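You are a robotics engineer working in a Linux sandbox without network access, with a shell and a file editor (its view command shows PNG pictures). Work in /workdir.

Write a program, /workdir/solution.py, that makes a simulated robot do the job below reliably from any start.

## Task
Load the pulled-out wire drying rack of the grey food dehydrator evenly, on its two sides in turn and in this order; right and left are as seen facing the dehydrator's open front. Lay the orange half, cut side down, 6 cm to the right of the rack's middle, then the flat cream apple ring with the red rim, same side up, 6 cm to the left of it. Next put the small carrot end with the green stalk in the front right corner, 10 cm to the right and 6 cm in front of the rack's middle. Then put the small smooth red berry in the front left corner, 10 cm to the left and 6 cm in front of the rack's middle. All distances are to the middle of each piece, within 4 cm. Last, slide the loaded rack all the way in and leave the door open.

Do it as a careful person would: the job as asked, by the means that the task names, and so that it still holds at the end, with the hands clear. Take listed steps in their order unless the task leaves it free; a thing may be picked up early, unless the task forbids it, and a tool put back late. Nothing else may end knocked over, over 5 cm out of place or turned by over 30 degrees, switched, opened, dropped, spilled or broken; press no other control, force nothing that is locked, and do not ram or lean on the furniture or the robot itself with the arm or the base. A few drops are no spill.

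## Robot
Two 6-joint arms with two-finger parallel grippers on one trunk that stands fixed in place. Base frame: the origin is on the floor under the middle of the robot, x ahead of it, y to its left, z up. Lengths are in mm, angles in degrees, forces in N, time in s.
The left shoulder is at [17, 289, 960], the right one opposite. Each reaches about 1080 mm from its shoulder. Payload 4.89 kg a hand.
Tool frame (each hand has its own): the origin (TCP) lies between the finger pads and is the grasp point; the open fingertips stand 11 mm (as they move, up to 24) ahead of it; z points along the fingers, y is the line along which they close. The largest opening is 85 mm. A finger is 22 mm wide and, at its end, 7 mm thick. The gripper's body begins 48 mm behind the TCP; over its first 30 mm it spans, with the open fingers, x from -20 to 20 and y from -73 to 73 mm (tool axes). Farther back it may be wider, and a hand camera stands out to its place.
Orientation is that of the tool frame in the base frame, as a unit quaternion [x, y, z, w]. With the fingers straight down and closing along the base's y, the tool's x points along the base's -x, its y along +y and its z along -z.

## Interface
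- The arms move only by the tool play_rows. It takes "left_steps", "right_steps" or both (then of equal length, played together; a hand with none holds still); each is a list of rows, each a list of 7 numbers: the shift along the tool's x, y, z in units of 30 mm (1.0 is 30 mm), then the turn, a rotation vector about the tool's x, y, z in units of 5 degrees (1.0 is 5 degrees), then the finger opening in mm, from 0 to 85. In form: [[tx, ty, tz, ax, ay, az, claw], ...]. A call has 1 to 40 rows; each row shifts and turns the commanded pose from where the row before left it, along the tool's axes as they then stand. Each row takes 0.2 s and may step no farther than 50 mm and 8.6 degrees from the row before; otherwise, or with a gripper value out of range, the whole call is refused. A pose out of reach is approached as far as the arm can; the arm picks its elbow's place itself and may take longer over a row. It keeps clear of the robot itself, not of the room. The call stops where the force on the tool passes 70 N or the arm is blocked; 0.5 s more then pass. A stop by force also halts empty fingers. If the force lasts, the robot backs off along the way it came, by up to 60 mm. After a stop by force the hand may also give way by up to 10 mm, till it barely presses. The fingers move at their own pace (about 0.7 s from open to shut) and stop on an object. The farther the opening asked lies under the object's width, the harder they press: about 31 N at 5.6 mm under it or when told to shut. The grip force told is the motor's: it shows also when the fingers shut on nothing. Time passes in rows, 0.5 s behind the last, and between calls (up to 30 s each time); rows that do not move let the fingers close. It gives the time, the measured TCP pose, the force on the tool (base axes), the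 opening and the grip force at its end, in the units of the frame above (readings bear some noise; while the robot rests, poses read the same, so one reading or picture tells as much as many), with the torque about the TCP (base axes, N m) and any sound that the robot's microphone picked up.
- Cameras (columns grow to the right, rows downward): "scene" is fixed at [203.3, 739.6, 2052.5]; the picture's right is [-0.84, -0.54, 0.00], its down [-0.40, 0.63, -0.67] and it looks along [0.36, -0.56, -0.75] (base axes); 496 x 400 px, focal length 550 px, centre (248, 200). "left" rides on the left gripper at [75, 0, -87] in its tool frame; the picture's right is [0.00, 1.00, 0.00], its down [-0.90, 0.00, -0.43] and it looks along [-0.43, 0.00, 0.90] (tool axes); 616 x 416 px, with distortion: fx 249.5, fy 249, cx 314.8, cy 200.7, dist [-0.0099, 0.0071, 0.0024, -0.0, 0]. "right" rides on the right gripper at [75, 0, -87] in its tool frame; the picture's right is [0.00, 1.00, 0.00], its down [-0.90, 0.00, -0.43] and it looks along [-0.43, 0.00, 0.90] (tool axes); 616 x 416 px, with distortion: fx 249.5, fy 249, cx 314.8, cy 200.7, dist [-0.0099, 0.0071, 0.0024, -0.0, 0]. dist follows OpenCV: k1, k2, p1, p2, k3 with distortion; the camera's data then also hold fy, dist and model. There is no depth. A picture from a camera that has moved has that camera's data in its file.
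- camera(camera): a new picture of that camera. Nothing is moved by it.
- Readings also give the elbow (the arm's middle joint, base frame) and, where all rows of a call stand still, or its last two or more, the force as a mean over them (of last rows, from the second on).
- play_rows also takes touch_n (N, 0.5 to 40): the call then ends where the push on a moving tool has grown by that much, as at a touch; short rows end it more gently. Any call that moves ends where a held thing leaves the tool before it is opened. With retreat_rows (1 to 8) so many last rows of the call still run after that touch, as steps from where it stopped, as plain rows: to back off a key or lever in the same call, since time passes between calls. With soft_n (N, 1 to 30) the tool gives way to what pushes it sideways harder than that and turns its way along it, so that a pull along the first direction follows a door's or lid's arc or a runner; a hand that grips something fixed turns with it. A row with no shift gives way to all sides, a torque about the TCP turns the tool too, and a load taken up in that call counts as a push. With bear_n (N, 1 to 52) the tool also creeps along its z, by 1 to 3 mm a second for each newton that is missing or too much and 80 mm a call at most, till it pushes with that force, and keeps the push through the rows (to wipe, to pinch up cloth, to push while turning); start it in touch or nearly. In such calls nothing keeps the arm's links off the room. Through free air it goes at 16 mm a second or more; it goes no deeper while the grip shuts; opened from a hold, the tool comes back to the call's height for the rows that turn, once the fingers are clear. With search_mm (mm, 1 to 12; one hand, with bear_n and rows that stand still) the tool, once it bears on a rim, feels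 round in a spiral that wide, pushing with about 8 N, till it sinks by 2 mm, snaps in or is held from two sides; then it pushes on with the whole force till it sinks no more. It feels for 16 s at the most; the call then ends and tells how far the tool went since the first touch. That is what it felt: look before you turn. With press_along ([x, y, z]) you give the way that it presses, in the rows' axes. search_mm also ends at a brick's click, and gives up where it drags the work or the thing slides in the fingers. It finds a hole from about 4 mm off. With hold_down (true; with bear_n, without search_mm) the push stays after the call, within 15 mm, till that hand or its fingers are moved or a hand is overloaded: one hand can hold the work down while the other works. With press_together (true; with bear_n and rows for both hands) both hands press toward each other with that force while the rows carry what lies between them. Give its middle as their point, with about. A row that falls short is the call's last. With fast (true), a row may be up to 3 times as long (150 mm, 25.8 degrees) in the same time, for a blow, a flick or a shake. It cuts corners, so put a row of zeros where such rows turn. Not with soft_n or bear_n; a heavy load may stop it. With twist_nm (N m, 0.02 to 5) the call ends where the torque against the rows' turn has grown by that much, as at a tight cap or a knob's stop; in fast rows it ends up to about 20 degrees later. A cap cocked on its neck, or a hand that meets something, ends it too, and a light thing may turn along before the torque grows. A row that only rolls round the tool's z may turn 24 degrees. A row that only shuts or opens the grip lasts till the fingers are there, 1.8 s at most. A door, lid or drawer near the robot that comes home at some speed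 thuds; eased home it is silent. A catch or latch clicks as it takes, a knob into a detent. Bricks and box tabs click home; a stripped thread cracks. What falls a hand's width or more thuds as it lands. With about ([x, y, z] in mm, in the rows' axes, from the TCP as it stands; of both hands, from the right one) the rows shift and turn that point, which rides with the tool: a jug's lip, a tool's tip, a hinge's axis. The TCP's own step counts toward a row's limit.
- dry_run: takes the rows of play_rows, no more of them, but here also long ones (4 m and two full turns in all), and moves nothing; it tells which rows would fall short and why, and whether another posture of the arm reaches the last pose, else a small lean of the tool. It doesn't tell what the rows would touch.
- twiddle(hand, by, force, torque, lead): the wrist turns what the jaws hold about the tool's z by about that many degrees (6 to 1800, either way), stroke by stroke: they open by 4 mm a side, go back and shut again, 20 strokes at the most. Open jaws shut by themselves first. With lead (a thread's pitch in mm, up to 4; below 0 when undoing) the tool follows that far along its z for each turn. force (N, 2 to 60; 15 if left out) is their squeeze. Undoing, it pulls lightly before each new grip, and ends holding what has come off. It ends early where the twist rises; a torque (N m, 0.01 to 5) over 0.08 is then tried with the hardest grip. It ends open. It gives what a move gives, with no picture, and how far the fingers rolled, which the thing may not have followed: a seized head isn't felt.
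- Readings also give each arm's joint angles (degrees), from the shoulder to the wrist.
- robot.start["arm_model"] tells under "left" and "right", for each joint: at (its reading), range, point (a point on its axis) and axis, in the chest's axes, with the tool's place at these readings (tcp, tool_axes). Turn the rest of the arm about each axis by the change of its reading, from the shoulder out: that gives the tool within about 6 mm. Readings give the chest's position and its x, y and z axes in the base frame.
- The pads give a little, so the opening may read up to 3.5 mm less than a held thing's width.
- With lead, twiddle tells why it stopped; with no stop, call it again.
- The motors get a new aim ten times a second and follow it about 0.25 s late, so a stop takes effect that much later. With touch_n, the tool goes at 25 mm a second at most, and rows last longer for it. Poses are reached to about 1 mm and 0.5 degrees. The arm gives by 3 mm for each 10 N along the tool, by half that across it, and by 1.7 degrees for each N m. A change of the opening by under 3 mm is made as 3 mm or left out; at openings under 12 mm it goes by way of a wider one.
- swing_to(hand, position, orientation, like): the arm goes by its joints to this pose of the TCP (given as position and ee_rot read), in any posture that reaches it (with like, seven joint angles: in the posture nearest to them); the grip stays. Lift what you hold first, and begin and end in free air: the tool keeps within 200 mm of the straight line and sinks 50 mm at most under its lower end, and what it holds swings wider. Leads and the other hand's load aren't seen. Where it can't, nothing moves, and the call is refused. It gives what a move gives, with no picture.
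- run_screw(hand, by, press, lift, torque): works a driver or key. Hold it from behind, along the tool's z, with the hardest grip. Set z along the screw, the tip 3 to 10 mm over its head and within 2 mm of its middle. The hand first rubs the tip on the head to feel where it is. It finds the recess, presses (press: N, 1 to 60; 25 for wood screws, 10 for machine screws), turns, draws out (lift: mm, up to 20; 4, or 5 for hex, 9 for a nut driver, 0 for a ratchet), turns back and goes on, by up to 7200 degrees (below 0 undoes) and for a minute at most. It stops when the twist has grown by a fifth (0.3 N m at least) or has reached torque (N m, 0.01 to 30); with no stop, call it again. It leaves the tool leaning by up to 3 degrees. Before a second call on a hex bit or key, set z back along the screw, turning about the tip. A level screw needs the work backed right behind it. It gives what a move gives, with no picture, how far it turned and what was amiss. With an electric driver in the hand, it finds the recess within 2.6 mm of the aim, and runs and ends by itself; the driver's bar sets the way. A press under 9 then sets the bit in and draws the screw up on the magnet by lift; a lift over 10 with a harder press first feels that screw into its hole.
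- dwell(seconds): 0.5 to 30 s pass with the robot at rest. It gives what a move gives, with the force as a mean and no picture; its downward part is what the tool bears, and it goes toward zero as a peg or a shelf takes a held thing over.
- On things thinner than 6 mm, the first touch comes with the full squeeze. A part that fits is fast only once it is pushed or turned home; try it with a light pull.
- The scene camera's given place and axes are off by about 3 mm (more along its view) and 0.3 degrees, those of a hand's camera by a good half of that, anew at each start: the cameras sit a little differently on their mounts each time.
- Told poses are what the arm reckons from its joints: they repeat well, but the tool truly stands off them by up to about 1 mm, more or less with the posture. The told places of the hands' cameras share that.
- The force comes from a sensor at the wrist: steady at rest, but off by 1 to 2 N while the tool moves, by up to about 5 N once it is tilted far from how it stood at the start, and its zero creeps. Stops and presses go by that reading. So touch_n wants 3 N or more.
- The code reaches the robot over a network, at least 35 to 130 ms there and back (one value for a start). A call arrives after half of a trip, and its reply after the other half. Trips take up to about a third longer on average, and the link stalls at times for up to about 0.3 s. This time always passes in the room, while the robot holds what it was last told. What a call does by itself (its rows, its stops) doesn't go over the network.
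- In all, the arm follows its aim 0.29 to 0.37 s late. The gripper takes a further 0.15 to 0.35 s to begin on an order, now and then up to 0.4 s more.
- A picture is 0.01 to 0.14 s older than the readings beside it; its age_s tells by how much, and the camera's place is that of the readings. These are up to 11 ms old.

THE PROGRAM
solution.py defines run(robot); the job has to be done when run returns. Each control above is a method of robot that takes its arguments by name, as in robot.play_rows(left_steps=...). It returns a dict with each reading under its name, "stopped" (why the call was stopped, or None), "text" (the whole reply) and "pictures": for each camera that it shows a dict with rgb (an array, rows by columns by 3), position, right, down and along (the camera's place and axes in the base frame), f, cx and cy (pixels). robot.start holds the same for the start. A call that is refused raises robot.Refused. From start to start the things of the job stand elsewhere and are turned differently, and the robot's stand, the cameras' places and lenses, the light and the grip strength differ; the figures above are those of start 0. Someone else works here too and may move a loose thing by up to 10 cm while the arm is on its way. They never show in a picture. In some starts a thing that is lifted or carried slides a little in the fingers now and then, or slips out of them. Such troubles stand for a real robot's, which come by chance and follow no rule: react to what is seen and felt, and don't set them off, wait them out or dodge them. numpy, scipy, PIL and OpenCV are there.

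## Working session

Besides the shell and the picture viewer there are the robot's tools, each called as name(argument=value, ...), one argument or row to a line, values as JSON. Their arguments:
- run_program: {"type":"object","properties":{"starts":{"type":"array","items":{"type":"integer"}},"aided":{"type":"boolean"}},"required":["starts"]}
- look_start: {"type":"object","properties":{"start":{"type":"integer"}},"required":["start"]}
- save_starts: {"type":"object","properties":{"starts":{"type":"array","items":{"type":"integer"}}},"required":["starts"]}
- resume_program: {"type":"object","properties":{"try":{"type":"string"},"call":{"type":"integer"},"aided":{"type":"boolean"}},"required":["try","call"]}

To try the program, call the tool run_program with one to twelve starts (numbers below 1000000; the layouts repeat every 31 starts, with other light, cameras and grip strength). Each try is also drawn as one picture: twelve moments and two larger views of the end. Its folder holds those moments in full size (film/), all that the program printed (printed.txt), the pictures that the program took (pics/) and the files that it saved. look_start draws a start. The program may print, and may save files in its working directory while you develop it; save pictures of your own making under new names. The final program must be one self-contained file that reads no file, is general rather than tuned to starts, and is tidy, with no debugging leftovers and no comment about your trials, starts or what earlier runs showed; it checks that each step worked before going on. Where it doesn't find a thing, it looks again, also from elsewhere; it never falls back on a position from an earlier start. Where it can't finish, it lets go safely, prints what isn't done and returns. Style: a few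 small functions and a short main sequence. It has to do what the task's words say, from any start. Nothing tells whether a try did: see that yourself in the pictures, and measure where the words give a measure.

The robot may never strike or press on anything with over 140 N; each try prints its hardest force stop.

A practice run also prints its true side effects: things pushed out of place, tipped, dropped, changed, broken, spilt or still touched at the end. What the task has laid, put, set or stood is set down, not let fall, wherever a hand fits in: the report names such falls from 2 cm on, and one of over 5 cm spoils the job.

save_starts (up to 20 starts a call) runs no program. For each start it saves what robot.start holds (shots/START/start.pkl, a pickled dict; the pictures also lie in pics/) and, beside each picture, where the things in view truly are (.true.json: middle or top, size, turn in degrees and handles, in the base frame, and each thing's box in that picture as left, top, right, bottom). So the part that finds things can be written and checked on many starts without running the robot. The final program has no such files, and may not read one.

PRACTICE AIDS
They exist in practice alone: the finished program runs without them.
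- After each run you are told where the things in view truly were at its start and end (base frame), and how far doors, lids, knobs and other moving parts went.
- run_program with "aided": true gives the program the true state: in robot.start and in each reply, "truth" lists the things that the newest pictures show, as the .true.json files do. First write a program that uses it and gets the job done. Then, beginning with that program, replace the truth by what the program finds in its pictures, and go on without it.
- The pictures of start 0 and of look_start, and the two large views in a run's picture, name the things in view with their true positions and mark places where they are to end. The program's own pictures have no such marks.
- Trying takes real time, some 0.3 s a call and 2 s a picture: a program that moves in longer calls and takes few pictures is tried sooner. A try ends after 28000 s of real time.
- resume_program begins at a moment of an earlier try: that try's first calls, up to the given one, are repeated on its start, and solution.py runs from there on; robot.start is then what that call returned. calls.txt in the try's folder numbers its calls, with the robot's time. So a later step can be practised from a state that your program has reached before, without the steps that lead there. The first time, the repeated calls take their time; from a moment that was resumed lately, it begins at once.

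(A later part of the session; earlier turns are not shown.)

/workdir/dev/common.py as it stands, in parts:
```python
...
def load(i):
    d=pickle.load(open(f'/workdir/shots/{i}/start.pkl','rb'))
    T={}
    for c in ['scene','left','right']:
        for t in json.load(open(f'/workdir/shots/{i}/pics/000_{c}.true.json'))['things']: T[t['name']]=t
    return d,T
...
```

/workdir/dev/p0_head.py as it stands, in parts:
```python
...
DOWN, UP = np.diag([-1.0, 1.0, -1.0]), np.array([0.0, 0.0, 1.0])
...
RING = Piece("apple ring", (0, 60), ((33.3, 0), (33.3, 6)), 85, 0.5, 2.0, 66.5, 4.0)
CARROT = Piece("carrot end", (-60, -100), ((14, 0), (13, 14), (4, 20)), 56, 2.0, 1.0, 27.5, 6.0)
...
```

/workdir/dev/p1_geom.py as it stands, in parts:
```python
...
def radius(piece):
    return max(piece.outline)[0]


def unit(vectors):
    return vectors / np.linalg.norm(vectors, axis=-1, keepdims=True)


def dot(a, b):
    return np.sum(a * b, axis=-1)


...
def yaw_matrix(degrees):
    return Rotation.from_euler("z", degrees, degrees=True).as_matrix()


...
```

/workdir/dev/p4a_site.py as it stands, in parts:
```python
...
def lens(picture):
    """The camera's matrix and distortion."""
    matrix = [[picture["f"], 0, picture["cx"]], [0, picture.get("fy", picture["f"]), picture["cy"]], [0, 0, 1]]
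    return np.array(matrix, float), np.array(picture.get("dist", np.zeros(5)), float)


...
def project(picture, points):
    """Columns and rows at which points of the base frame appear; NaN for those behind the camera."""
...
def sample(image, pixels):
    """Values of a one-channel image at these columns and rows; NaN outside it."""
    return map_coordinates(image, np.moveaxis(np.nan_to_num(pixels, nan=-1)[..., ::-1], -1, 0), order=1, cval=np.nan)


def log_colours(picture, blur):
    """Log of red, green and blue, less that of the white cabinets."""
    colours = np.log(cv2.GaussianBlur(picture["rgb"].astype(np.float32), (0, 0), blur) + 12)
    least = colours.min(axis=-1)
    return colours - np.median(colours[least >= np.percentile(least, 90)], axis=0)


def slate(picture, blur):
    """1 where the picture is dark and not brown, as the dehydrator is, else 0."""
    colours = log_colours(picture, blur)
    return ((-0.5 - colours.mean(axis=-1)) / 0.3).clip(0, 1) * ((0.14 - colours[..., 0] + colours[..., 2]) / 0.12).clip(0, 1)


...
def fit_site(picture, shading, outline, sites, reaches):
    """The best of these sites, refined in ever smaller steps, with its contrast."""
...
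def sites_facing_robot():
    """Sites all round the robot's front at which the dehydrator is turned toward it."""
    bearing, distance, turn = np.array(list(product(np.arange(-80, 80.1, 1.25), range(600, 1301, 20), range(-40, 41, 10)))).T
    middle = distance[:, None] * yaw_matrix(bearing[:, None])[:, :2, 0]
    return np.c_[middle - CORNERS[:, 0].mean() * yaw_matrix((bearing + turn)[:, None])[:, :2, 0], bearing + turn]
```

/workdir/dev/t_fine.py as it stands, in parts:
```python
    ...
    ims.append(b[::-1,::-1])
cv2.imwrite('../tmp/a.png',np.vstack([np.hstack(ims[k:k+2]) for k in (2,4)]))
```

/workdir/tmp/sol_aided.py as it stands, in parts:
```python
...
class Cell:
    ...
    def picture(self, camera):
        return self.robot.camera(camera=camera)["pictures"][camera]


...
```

View /workdir/tmp/b.png

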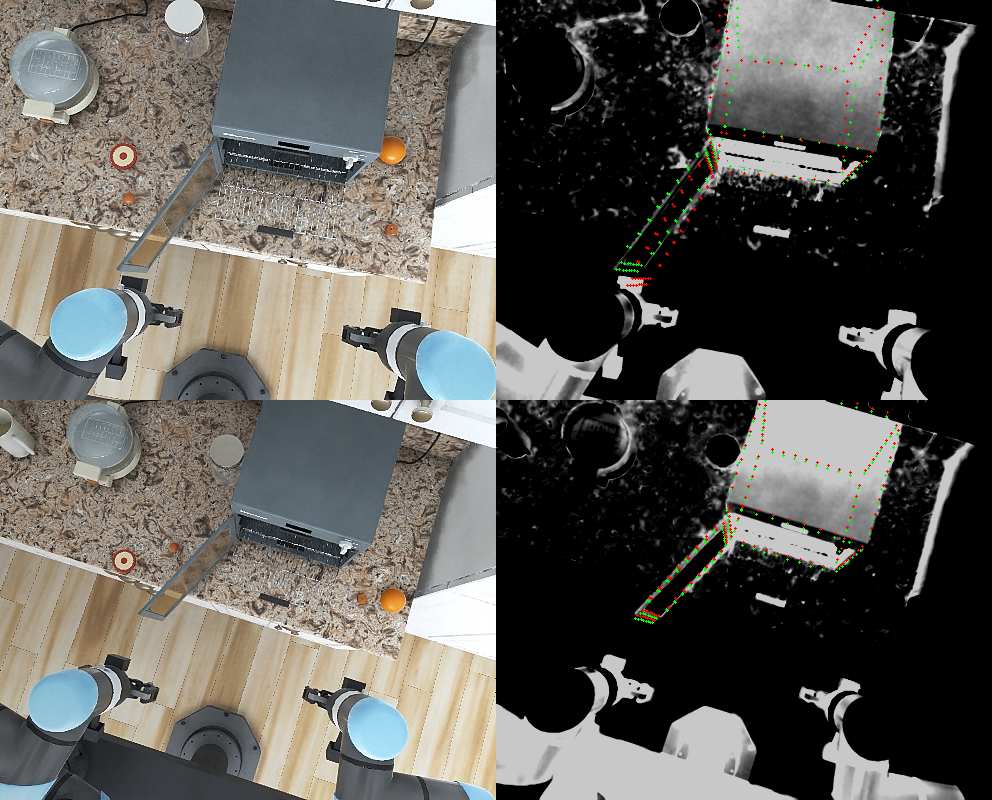

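```bash
cd /workdir/dev; cat > t_thr.py <<'E'
import numpy as np,sys,time,os
np.set_printoptions(suppress=True,precision=2,linewidth=200)
exec(''.join(open(f'/workdir/dev/{n}.py').read() for n in ['p0_head','p1_geom','p2_cell','p4a_site']))
from common import load as ld
S=sites_facing_robot(); O=np.r_[CASING,DOOR]
for v in sys.argv[1:]:
    a,b,c,e=map(float,v.split(','))
    def sl(picture,blur):
        k=log_colours(picture,blur); return ((a-k.mean(-1))/b).clip(0,1)*((c-k[...,0]+k[...,2])/e).clip(0,1)
    R=[]
    for i in sorted(map(int,os.listdir('../shots'))):
        d,T=ld(i); r=ld(i%31)[1]['dehydrator middle rack']; true=np.array([*r['top'][:2],r['yaw']+90]); p=d['pictures']['scene']
        s,sc=fit_site(p,sl,O,S,(20,12,7,4))
        far=S[np.linalg.norm((S-true)[:,:2],axis=1)>200]; s2,sc2=fit_site(p,sl,O,far,(20,12,7,4))
        R.append([i,np.hypot(*(s-true)[:2]),abs(s-true)[2],sc,sc2*(np.linalg.norm((s2-true)[:2])>50)])
    R=np.array(R); print(v,'max err',R[:,1].max(),R[:,1].argmax(),'yaw',R[:,2].max(),'min score',np.sort(R[:,3])[:4],'max other',np.sort(R[:,4])[-4:],'worst ratio',np.sort(R[:,4]/R[:,3])[-4:],flush=True)
E
(OMP_NUM_THREADS=1 python t_thr.py " -0.35,0.25,0.14,0.12" > ../tmp/o0.txt & OMP_NUM_THREADS=1 python t_thr.py " -0.25,0.3,0.1,0.12" > ../tmp/o1.txt; wait); cat ../tmp/o0.txt ../tmp/o1.txt
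```

```text
 -0.35,0.25,0.14,0.12 max err 18.58830337185086 54 yaw 2.020135767951271 min score [0.19 0.2  0.2  0.2 ] max other [0.21 0.21 0.22 0.22] worst ratio [0.75 0.77 0.78 0.79]
 -0.25,0.3,0.1,0.12 max err 16.599601808749995 57 yaw 1.5861169008917146 min score [0.19 0.19 0.2  0.2 ] max other [0.19 0.19 0.21 0.22] worst ratio [0.62 0.7  0.74 0.81]
```

```bash
cd /workdir/dev; sed -i 's|return ((-0.5 - colours.mean(axis=-1)) / 0.3).clip(0, 1) \* ((0.14 - colours\[..., 0\] + colours\[..., 2\]) / 0.12).clip(0, 1)|return ((-0.25 - colours.mean(axis=-1)) / 0.3).clip(0, 1) * ((0.1 - colours[..., 0] + colours[..., 2]) / 0.12).clip(0, 1)|' p4a_site.py; grep -n "0.25" p4a_site.py
cat > data.py <<'E'
import numpy as np,sys,time,os,glob,pickle
from common import load as ld
NAMES=['orange half','apple ring','carrot end','frozen strawberry']
_s={}
def site(i):
    if i%31 not in _s:
        r=ld(i%31)[1]['dehydrator middle rack']; _s[i%31]=np.array([*r['top'][:2],r['yaw']+90])
    return _s[i%31]
def pics(pattern='*'):
    for f in sorted(glob.glob(f'/workdir/runs/{pattern}/p[0-9]*.pkl')):
        q=pickle.load(open(f,'rb'))
        if not isinstance(q,dict) or 'truth' not in q or not q['truth'] or q.get('cam')=='scene': continue
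        q['file']=f[14:-4]; q['start']=int(f.split('start')[1].split('/')[0]); q['true_site']=site(q['start']); yield q
E
python - <<'E'
import sys; sys.path.insert(0,'/workdir/dev')
from data import *
import collections
c=collections.Counter((q['file'].split('/')[0]) for q in pics()); print(c,sum(c.values()))
np.set_printoptions(suppress=True,precision=1,linewidth=200)
P=np.array([[*ld(i)[0]['left_position'],*ld(i)[0]['right_position'],*ld(i)[0]['left_ee_rot'],*ld(i)[0]['right_ee_rot']] for i in range(31)]); print(P.min(0),P.max(0),sep='\n')
E
```

```text
39:    return ((-0.25 - colours.mean(axis=-1)) / 0.3).clip(0, 1) * ((0.1 - colours[..., 0] + colours[..., 2]) / 0.12).clip(0, 1)
Counter({'009_start21': 43, '005_start0': 38, '009_start1': 32, '019_start18': 31, '025_start18': 30, '009_start5': 25, '009_start9': 25, '025_start29': 22, '027_start21': 22, '019_start7': 19, '025_start12': 18, '027_start29': 18, '019_start1': 16, '019_start21': 16, '025_start11': 16, '025_start17': 16, '025_start21': 16, '027_start18': 16, '027_start2': 16, '027_start3': 16, '027_start4': 16, '027_start7': 16, '027_start1': 15, '032_start3': 13, '032_start4': 11, '031_start21': 6, '004_start0': 3}) 531
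[ 347.   -39.2 1195.8  171.4 -811.3 1195.5   -0.     1.    -0.    -0.    -0.     1.    -0.    -0. ]
[ 498.6  401.2 1317.9  514.  -121.6 1318.3    0.     1.     0.     0.     0.     1.     0.     0. ]
```

```bash
cd /workdir/dev; cat > v_food.py <<'E'
from data import *
exec(''.join(open(f'/workdir/dev/{n}.py').read() for n in ['p0_head','p1_geom','p2_cell','p4a_site']))
rng=np.random.default_rng(int(sys.argv[1])); G={n:[] for n in NAMES}
for q in pics():
    p=q['pic']
    for t in q['truth']:
        if t['name'] in NAMES:
            c=np.array(t['centre'],float); uv=project(p,c); d=np.linalg.norm(c-p['position'])
            if not np.isfinite(uv).all() or not(0<uv[0]<616 and 0<uv[1]<416): continue
            h=(55 if t['name'] in NAMES[:2] else 30)*250/((c-p['position'])@p['along'])
            M=np.array([[-h/55,0,uv[0]+h],[0,-h/55,uv[1]+h]]); im=cv2.warpAffine(p['rgb'],M,(110,110),flags=cv2.INTER_CUBIC|cv2.WARP_INVERSE_MAP)[...,::-1].copy()
            cv2.putText(im,f"{q['start']} {d:.0f}",(1,10),0,.35,(255,255,255)); G[t['name']].append((d,im))
rows=[]
for n in NAMES:
    idx=rng.choice(len(G[n]),28,replace=False); L=[G[n][i] for i in sorted(idx,key=lambda i:G[n][i][0])]
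    rows+=[np.hstack([x[1] for x in L[:14]]),np.hstack([x[1] for x in L[14:]])]
cv2.imwrite('../tmp/a.png',np.vstack(rows))
E
python v_food.py 0
```

```text
(no output)
```

View /workdir/tmp/a.png

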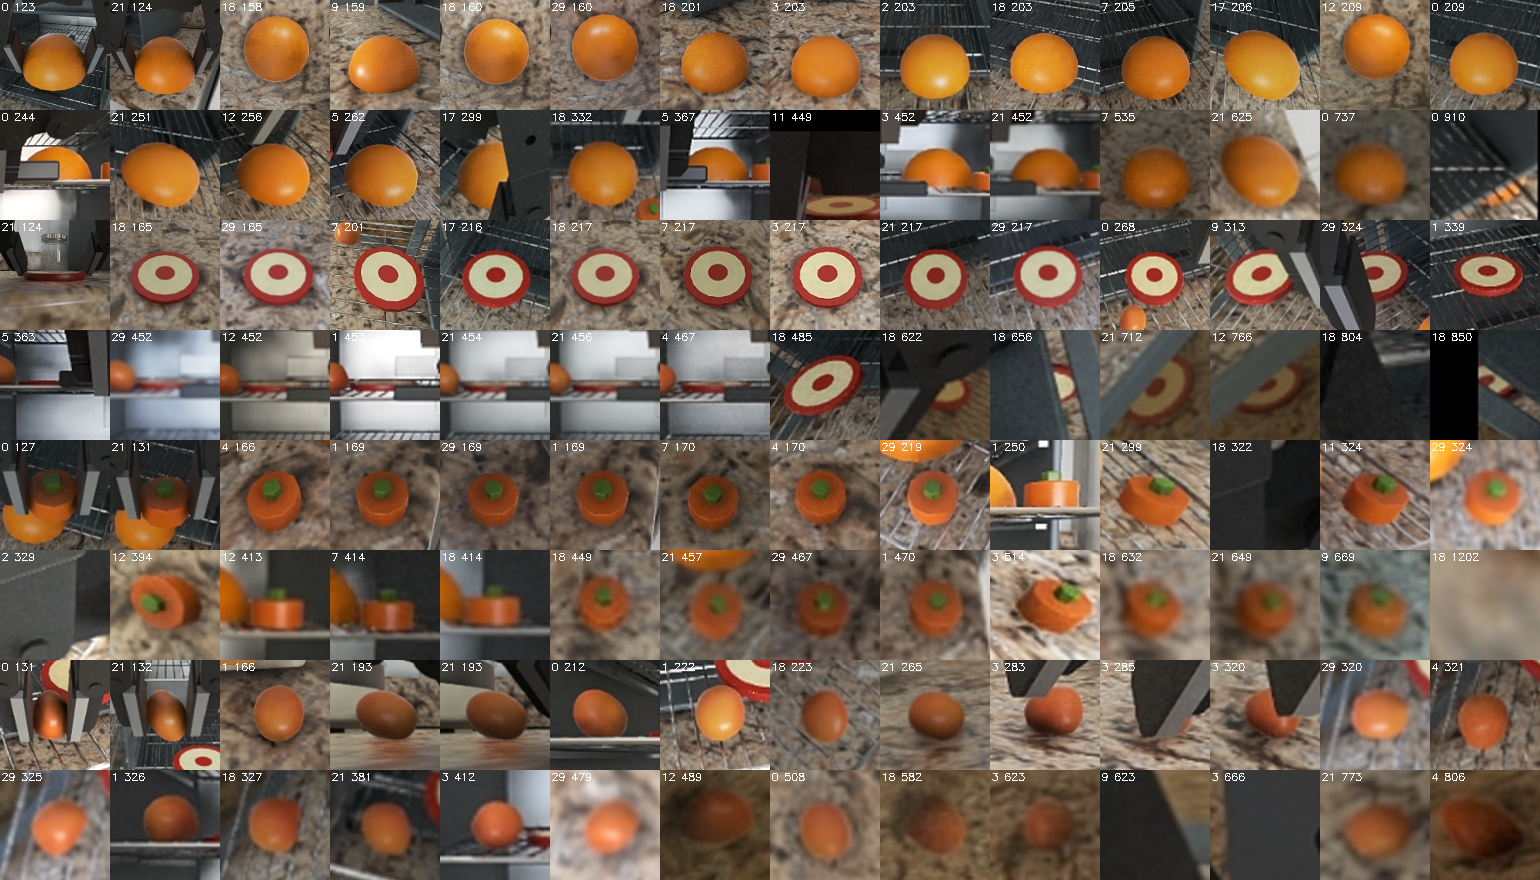

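```bash
cd /workdir/dev; cat > t_col.py <<'E'
from data import *
exec(''.join(open(f'/workdir/dev/{n}.py').read() for n in ['p0_head','p1_geom','p2_cell','p4a_site']))
import collections
np.set_printoptions(suppress=True,precision=2,linewidth=200)
G=collections.defaultdict(list); W=collections.defaultdict(list)
ang=yaw_matrix(np.arange(0,360,30)[:,None])[:,:,0]
for q in pics():
    p=q['pic']; L=log_colours(p,0.6)
    raw=np.log(cv2.GaussianBlur(p['rgb'].astype(np.float32),(0,0),0.6)+12); w=(raw-L)[0,0]; W[q['start'],q['cam']].append([w[0]-w[1],w[1]-w[2],w.mean()])
    F=[L[...,0]-L[...,1],L[...,1]-L[...,2],L.mean(-1)]
    def get(X): 
        uv=project(p,X); return np.array([sample(f,uv) for f in F]).T
    for t in q['truth']:
        if t['name'] not in NAMES or t['tilt']>20 and t['name']!=NAMES[3]: continue
        c=np.array(t['centre'],float); d=np.linalg.norm(c-p['position']); v=(c-p['position'])/d
        if v[2]>-0.5 or d>650 or d<140: continue
        a=unit(np.cross(v,UP)); b=np.cross(a,v); circ=ang[:,:1]*a+ang[:,1:2]*b
        if t['name']==NAMES[0]: parts={'orange':c+20*circ}
        if t['name']==NAMES[1]: parts={'cream':c+3*UP+18*ang,'rim':c+3*UP+30*ang,'dot':c+3*UP+4*ang}
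        if t['name']==NAMES[2]: parts={'carrot':c+4*UP+10*ang,'stalk':c+8*UP+1.5*ang}
        if t['name']==NAMES[3]: parts={'berry':c+8*circ}
        for k,X in parts.items():
            g=get(X)
            if np.isfinite(g).all(): G[k].append(np.median(g,0))
        if c[2]<960:
            g=get(c*[1,1,0]+[0,0,914]+np.r_[60*ang,70*ang]); G['granite']+=list(g[np.isfinite(g).all(1)])
for k,v in G.items():
    v=np.array(v); print(k,len(v)); print('   ',*[f'{n} {np.percentile(v[:,j],[2,10,25,50,75,90,98,99.7])}' for j,n in enumerate(['r-g','g-b','lum'])])
for k,v in sorted(W.items()):
    v=np.array(v); print(k,len(v),'min',v.min(0),'med',np.median(v,0),'max',v.max(0))
E
python t_col.py
```

```text
Traceback (most recent call last):
  File "/workdir/dev/t_col.py", line 9, in <module>
    raw=np.log(cv2.GaussianBlur(p['rgb'].astype(np.float32),(0,0),0.6)+12); w=(raw-L)[0,0]; W[q['start'],q['cam']].append([w[0]-w[1],w[1]-w[2],w.mean()])
                                                                                                         ~^^^^^^^
KeyError: 'cam'
```

```bash
cd /workdir/dev; sed -i "s/q.get('cam')=='scene'/q.get('cam','scene')=='scene'/" data.py; python t_col.py
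```

```text
orange 243
    r-g [0.28 0.36 0.42 0.48 0.53 0.55 0.56 0.57] g-b [0.33 0.77 0.82 0.89 0.96 1.01 1.05 1.09] lum [-1.06 -0.99 -0.84 -0.64 -0.52 -0.43 -0.36 -0.3 ]
granite 9995
    r-g [-0.05  0.    0.04  0.08  0.12  0.15  0.22  0.56] g-b [-0.08 -0.02  0.02  0.08  0.13  0.17  0.3   0.88] lum [-1.31 -0.98 -0.75 -0.5  -0.27 -0.12  0.02  0.18]
carrot 206
    r-g [-0.03  0.49  0.55  0.59  0.64  0.66  0.69  0.7 ] g-b [-0.05  0.36  0.44  0.51  0.57  0.64  0.7   0.74] lum [-1.22 -1.14 -1.05 -0.93 -0.71 -0.61 -0.51 -0.46]
stalk 209
    r-g [-0.33 -0.29 -0.25 -0.18 -0.02  0.13  0.21  0.4 ] g-b [-0.04  0.48  0.54  0.64  0.69  0.73  0.91  1.03] lum [-1.39 -1.22 -1.13 -1.02 -0.82 -0.71 -0.56 -0.48]
cream 180
    r-g [-0.07 -0.05 -0.04 -0.02  0.02  0.04  0.13  0.18] g-b [-0.12  0.05  0.09  0.11  0.18  0.22  0.35  0.45] lum [-1.09 -0.4  -0.17 -0.06  0.05  0.1   0.17  0.18]
rim 180
    r-g [-0.06  0.27  0.66  0.79  0.9   1.01  1.08  1.13] g-b [-0.11 -0.05 -0.    0.05  0.14  0.2   0.28  0.34] lum [-1.34 -1.19 -1.05 -0.9  -0.77 -0.69 -0.61 -0.57]
dot 182
    r-g [-0.08  0.58  0.82  0.94  1.07  1.16  1.21  1.23] g-b [-0.13 -0.06 -0.02  0.04  0.16  0.22  0.29  0.36] lum [-1.45 -1.3  -1.16 -0.95 -0.82 -0.7  -0.57 -0.31]
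berry 144
    r-g [0.06 0.38 0.46 0.51 0.54 0.57 0.6  0.65] g-b [0.02 0.27 0.36 0.43 0.51 0.54 0.59 0.63] lum [-1.41 -1.2  -0.99 -0.78 -0.65 -0.56 -0.41 -0.32]
(0, 'left') 21 min [0.01 0.04 5.18] med [0.06 0.1  5.47] max [0.09 0.17 5.53]
(0, 'right') 20 min [-0.05 -0.    4.94] med [0.   0.05 5.11] max [0.05 0.13 5.34]
(1, 'left') 25 min [0.01 0.01 5.15] med [0.04 0.04 5.31] max [0.09 0.18 5.49]
(1, 'right') 38 min [0.01 0.01 4.99] med [0.01 0.01 5.32] max [0.1  0.14 5.46]
(2, 'left') 6 min [0.   0.   5.31] med [0.02 0.04 5.52] max [0.06 0.18 5.58]
(2, 'right') 10 min [-0.03 -0.    5.04] med [-0.02  0.02  5.29] max [0.06 0.16 5.52]
(3, 'left') 19 min [-0.01  0.    5.23] med [0.03 0.06 5.4 ] max [0.06 0.1  5.53]
(3, 'right') 10 min [-0.   -0.01  5.23] med [ 0.   -0.    5.45] max [0.08 0.12 5.59]
(4, 'left') 17 min [-0.03 -0.    5.18] med [0.02 0.05 5.33] max [0.05 0.1  5.53]
(4, 'right') 10 min [0.02 0.01 5.16] med [0.03 0.02 5.37] max [0.1  0.14 5.47]
(5, 'left') 14 min [-0.01 -0.01  5.03] med [0.02 0.06 5.22] max [0.06 0.1  5.41]
(5, 'right') 11 min [-0.01 -0.01  5.11] med [0.01 0.03 5.29] max [0.06 0.09 5.45]
(7, 'left') 12 min [0.03 0.08 5.04] med [0.06 0.12 5.3 ] max [0.07 0.16 5.45]
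(7, 'right') 23 min [-0.01  0.02  4.94] med [0.01 0.04 5.29] max [0.08 0.18 5.49]
(9, 'left') 14 min [-0.17 -0.07  5.22] med [-0.1   0.    5.32] max [-0.09  0.06  5.51]
(9, 'right') 11 min [0.   0.01 5.28] med [0.01 0.02 5.47] max [0.06 0.14 5.54]
(11, 'left') 9 min [ 0.02 -0.02  5.08] med [0.08 0.07 5.3 ] max [0.11 0.14 5.51]
(11, 'right') 7 min [-0.04 -0.03  5.11] med [-0.01  0.01  5.23] max [0.07 0.12 5.47]
(12, 'left') 11 min [0.02 0.06 5.01] med [0.09 0.19 5.15] max [0.12 0.24 5.39]
(12, 'right') 7 min [-0.01  0.04  5.07] med [0.01 0.1  5.14] max [0.06 0.18 5.42]
(17, 'left') 9 min [-0.04  0.01  5.11] med [-0.01  0.08  5.28] max [0.03 0.12 5.42]
(17, 'right') 7 min [0.01 0.01 4.96] med [0.03 0.04 5.02] max [0.09 0.15 5.2 ]
(18, 'left') 33 min [-0.01 -0.01  5.01] med [0.02 0.05 5.16] max [0.08 0.12 5.45]
(18, 'right') 44 min [-0.01  0.    5.08] med [0.   0.04 5.19] max [0.08 0.14 5.49]
(21, 'left') 28 min [-0.01  0.01  4.99] med [0.   0.03 5.31] max [0.05 0.08 5.49]
(21, 'right') 69 min [-0.02  0.01  5.  ] med [-0.    0.01  5.3 ] max [0.08 0.16 5.5 ]
(29, 'left') 21 min [-0.02 -0.03  5.13] med [0.03 0.04 5.39] max [0.06 0.06 5.59]
(29, 'right') 19 min [0.02 0.01 5.13] med [0.03 0.01 5.33] max [0.1  0.11 5.52]
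```

```bash
cd /workdir/dev; mkdir -p ../tmp/dev_bak2; cp *.py ../tmp/dev_bak2/; cat > p4_see.py <<'E'
# ---------------------------------------------------------------- seeing

class View:
    """A picture, with its camera placed in the work frame of a given site."""

    def __init__(self, picture, site=np.zeros(3)):
        self.rgb = picture["rgb"].astype(np.float32)
        self.eye = (picture["position"] - site * [1, 1, 0]) @ yaw_matrix(site[2])
        self.axes = np.array([picture["right"], picture["down"], picture["along"]]) @ yaw_matrix(site[2])
        self.lens = np.array([[picture["f"], 0, picture["cx"]], [0, picture.get("fy", picture["f"]), picture["cy"]], [0, 0, 1.0]])
        self.distortion = np.array(picture.get("dist", np.zeros(5)), float)

    def colours(self, blur):
        """Log of red, green and blue, less that of the picture's whitest parts."""
        colours = np.log(cv2.GaussianBlur(self.rgb, (0, 0), blur) + 12)
        least = colours.min(axis=-1)
        return np.moveaxis(colours - np.median(colours[least >= np.percentile(least, 90)], axis=0), -1, 0)

    def sample(self, image, points):
        """Values of a one-channel image where these points appear; NaN for points out of view."""
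        k1, k2, p1, p2, k3 = self.distortion
        x, y, z = np.moveaxis((points - self.eye) @ self.axes.T, -1, 0)
        z = np.where(z > 0.3 * np.hypot(x, y), z, np.nan)
        x, y = x / z, y / z
        r2 = x * x + y * y
        gain = 1 + r2 * (k1 + r2 * (k2 + r2 * k3)) + 2 * (p1 * y + p2 * x)
        column = self.lens[0, 0] * (x * gain + p2 * r2) + self.lens[0, 2]
        row = self.lens[1, 1] * (y * gain + p1 * r2) + self.lens[1, 2]
        return map_coordinates(image, np.nan_to_num([row, column], nan=-1), order=1, cval=np.nan)

    def contrast(self, image, points, outward):
        """How much greater the image is just inside an outline than just outside it."""
        return np.nan_to_num(self.sample(image, points - outward) - self.sample(image, points + outward)).clip(-1, 1).mean(axis=-1)

    def ground(self, mask, height):
        """Where the rays of the masked pixels come down to a height."""
        pixels = np.argwhere(mask)[:, None, ::-1].astype(float)
        if not len(pixels):
            return np.empty((0, 3))
        rays = np.c_[cv2.undistortPoints(pixels, self.lens, self.distortion)[:, 0], np.ones(len(pixels))] @ self.axes
        rays = rays[rays[:, 2] < -0.2]
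        return self.eye + rays * (height - self.eye[2]) / rays[:, 2:]


def ramp(values, low, high):
    return ((values - low) / (high - low)).clip(0, 1)


def slate(red, green, blue):
    """1 where a colour is dark and not brown, as the dehydrator's is."""
    return ramp((red + green + blue) / 3, -0.25, -0.55) * ramp(red - blue, 0.1, -0.02)


def darkness(red, green, blue):
    return -red


def edges(*lines):
    """Points along lines given as (one end, other end, way to the lighter side), and those ways."""
    return np.array([(point, way) for a, b, way in lines for point in np.linspace(a, b, 10)[1:-1]], float).transpose(1, 0, 2)


CORNERS = np.array(list(product((56, 359), (-157, 158), (920, 1229))))
CASING_AND_DOOR = edges(
    *[(a, b, np.sign(a + b - CORNERS[0] - CORNERS[-1])) for a, b in combinations(CORNERS, 2) if sum(a != b) == 1],
    *[((40, 163, z), (-220, 284, z), (0, 0, 0.4 * way)) for z, way in ((1164, 1), (1144, -1), (939, 1), (921, -1))],
    *[((x, y, 930), (x, y, 1155), (-0.36 * way, 0.17 * way, 0)) for x, y, way in ((-238, 292, 1), (-223, 285, -1), (34, 165, 1))])
FRONT = edges(
    ((52, -29, 1206), (52, 29, 1206), (0, 0, 1)), ((52, -29, 1183.5), (52, 29, 1183.5), (0, 0, -1)),        # display
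    ((52, 29, 1184), (52, 29, 1206), (0, 1, 0)), ((52, -29, 1184), (52, -29, 1206), (0, -1, 0)),
    ((-92, -39, 1034), (-92, 39, 1034), (1, 0, 0)), ((-103, -39, 1022), (-103, 39, 1022), (-1, 0, 0)),      # handle
    ((-92, 39, 1034), (-103, 39, 1026), (0, 1, 0)), ((-92, -39, 1034), (-103, -39, 1026), (0, -1, 0)),
    ((150, 155, 1229), (340, 155, 1229), (0, 1, 0)), ((150, -155, 1229), (340, -155, 1229), (0, -1, 0)))    # top


def fit_site(view, shading, outline, sites, reaches):
    """The contrast along an outline at the best of these sites, refined in ever smaller steps, and that site."""
    random = np.random.default_rng(0)
    for reach in reaches:
        image, scores = shading(*view.colours(0.6 + reach / 10)), []
        for part in np.array_split(sites, len(sites) // 4000 + 1):
            points, ways = outline[:, None] @ yaw_matrix(part[:, 2:]).transpose(0, 2, 1)
            scores += list(view.contrast(image, points + part[:, None] * [1, 1, 0], reach * ways))
        best = sites[np.argsort(scores)[:-61:-1]]
        sites = np.concatenate([best, np.repeat(best, 100, axis=0) + random.normal(size=(6000, 3)) * reach * [0.6, 0.6, 0.16]])
    return max(scores), best[0]


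def sites_facing_robot():
    """Sites all round the robot's front at which the dehydrator is turned toward it."""
    bearing, distance, turn = np.array(list(product(np.arange(-80, 80.1, 1.25), range(600, 1301, 20), range(-40, 41, 10)))).T
    middle = distance[:, None] * yaw_matrix(bearing[:, None])[:, :2, 0]
    return np.c_[middle - CORNERS[:, 0].mean() * yaw_matrix((bearing + turn)[:, None])[:, :2, 0], bearing + turn]


def silhouette(piece, feet, eye):
    """Points round a piece's outline as it is seen when it stands at each of these places, and the ways outward."""
    sight, turn = (feet + UP * height(piece) / 2 - eye)[:, None], np.linspace(0, 2 * np.pi, 24, endpoint=False)[:, None]
    side = unit(np.cross(sight, UP) + 1e-6)
    outward = unit(np.cos(turn) * side + np.sin(turn) * unit(np.cross(side, sight)) - radius(piece) * sight / dot(sight, sight)[..., None])
    level, (radii, heights) = outward * [1, 1, 0], np.array(piece.outline).T
    widest = np.argmax(np.linalg.norm(level, axis=-1, keepdims=True) * radii + outward[..., 2:] * heights, axis=-1)[..., None]
    return feet[:, None] + radii[widest] * unit(level) + heights[widest] * UP, outward


def looks_like(view, colours, piece, foot):
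    """Whether the colours at a place are those of a piece: its skin's hue, and a green stalk on the carrot alone."""
    points, outward = silhouette(piece, foot[None], view.eye)
    red, green, blue = (np.nanmedian(view.sample(image, points - 3.5 * outward)) for image in colours)
    across = points.mean(axis=1) + (points - points.mean(axis=1)) * np.linspace(0, 1, 8)[:, None, None]
    stalk = np.sum(view.sample(np.minimum(0.15 + colours[1] - colours[0], colours[1] - colours[2] - 0.35), across) > 0)
    return piece.hue[0] < (green - blue) / (red - blue) < piece.hue[1] and (piece == RING or (stalk > 2) == (piece == CARROT))


def fit_piece(view, colours, piece, level):
    """The best match for a piece on the counter or the rack: its contrast and its place."""
    redness = ramp(colours[0] - colours[1], 0.17, 0.42)
    feet = np.unique(np.round(view.ground(redness > 0.4, level + height(piece) / 2)[:, :2] / 3) * 3, axis=0)
    low, high = SURFACES[level]
    feet = feet[((feet > low) & (feet < high)).all(axis=1)]
    feet = np.c_[feet, np.full(len(feet), level)]

    def scores(feet):
        points, outward = silhouette(piece, feet, view.eye)
        return view.contrast(redness, points, max(3, 0.007 * np.linalg.norm(feet[0] - view.eye)) * outward)

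    ...
E
echo
```

```text
(no output)
```

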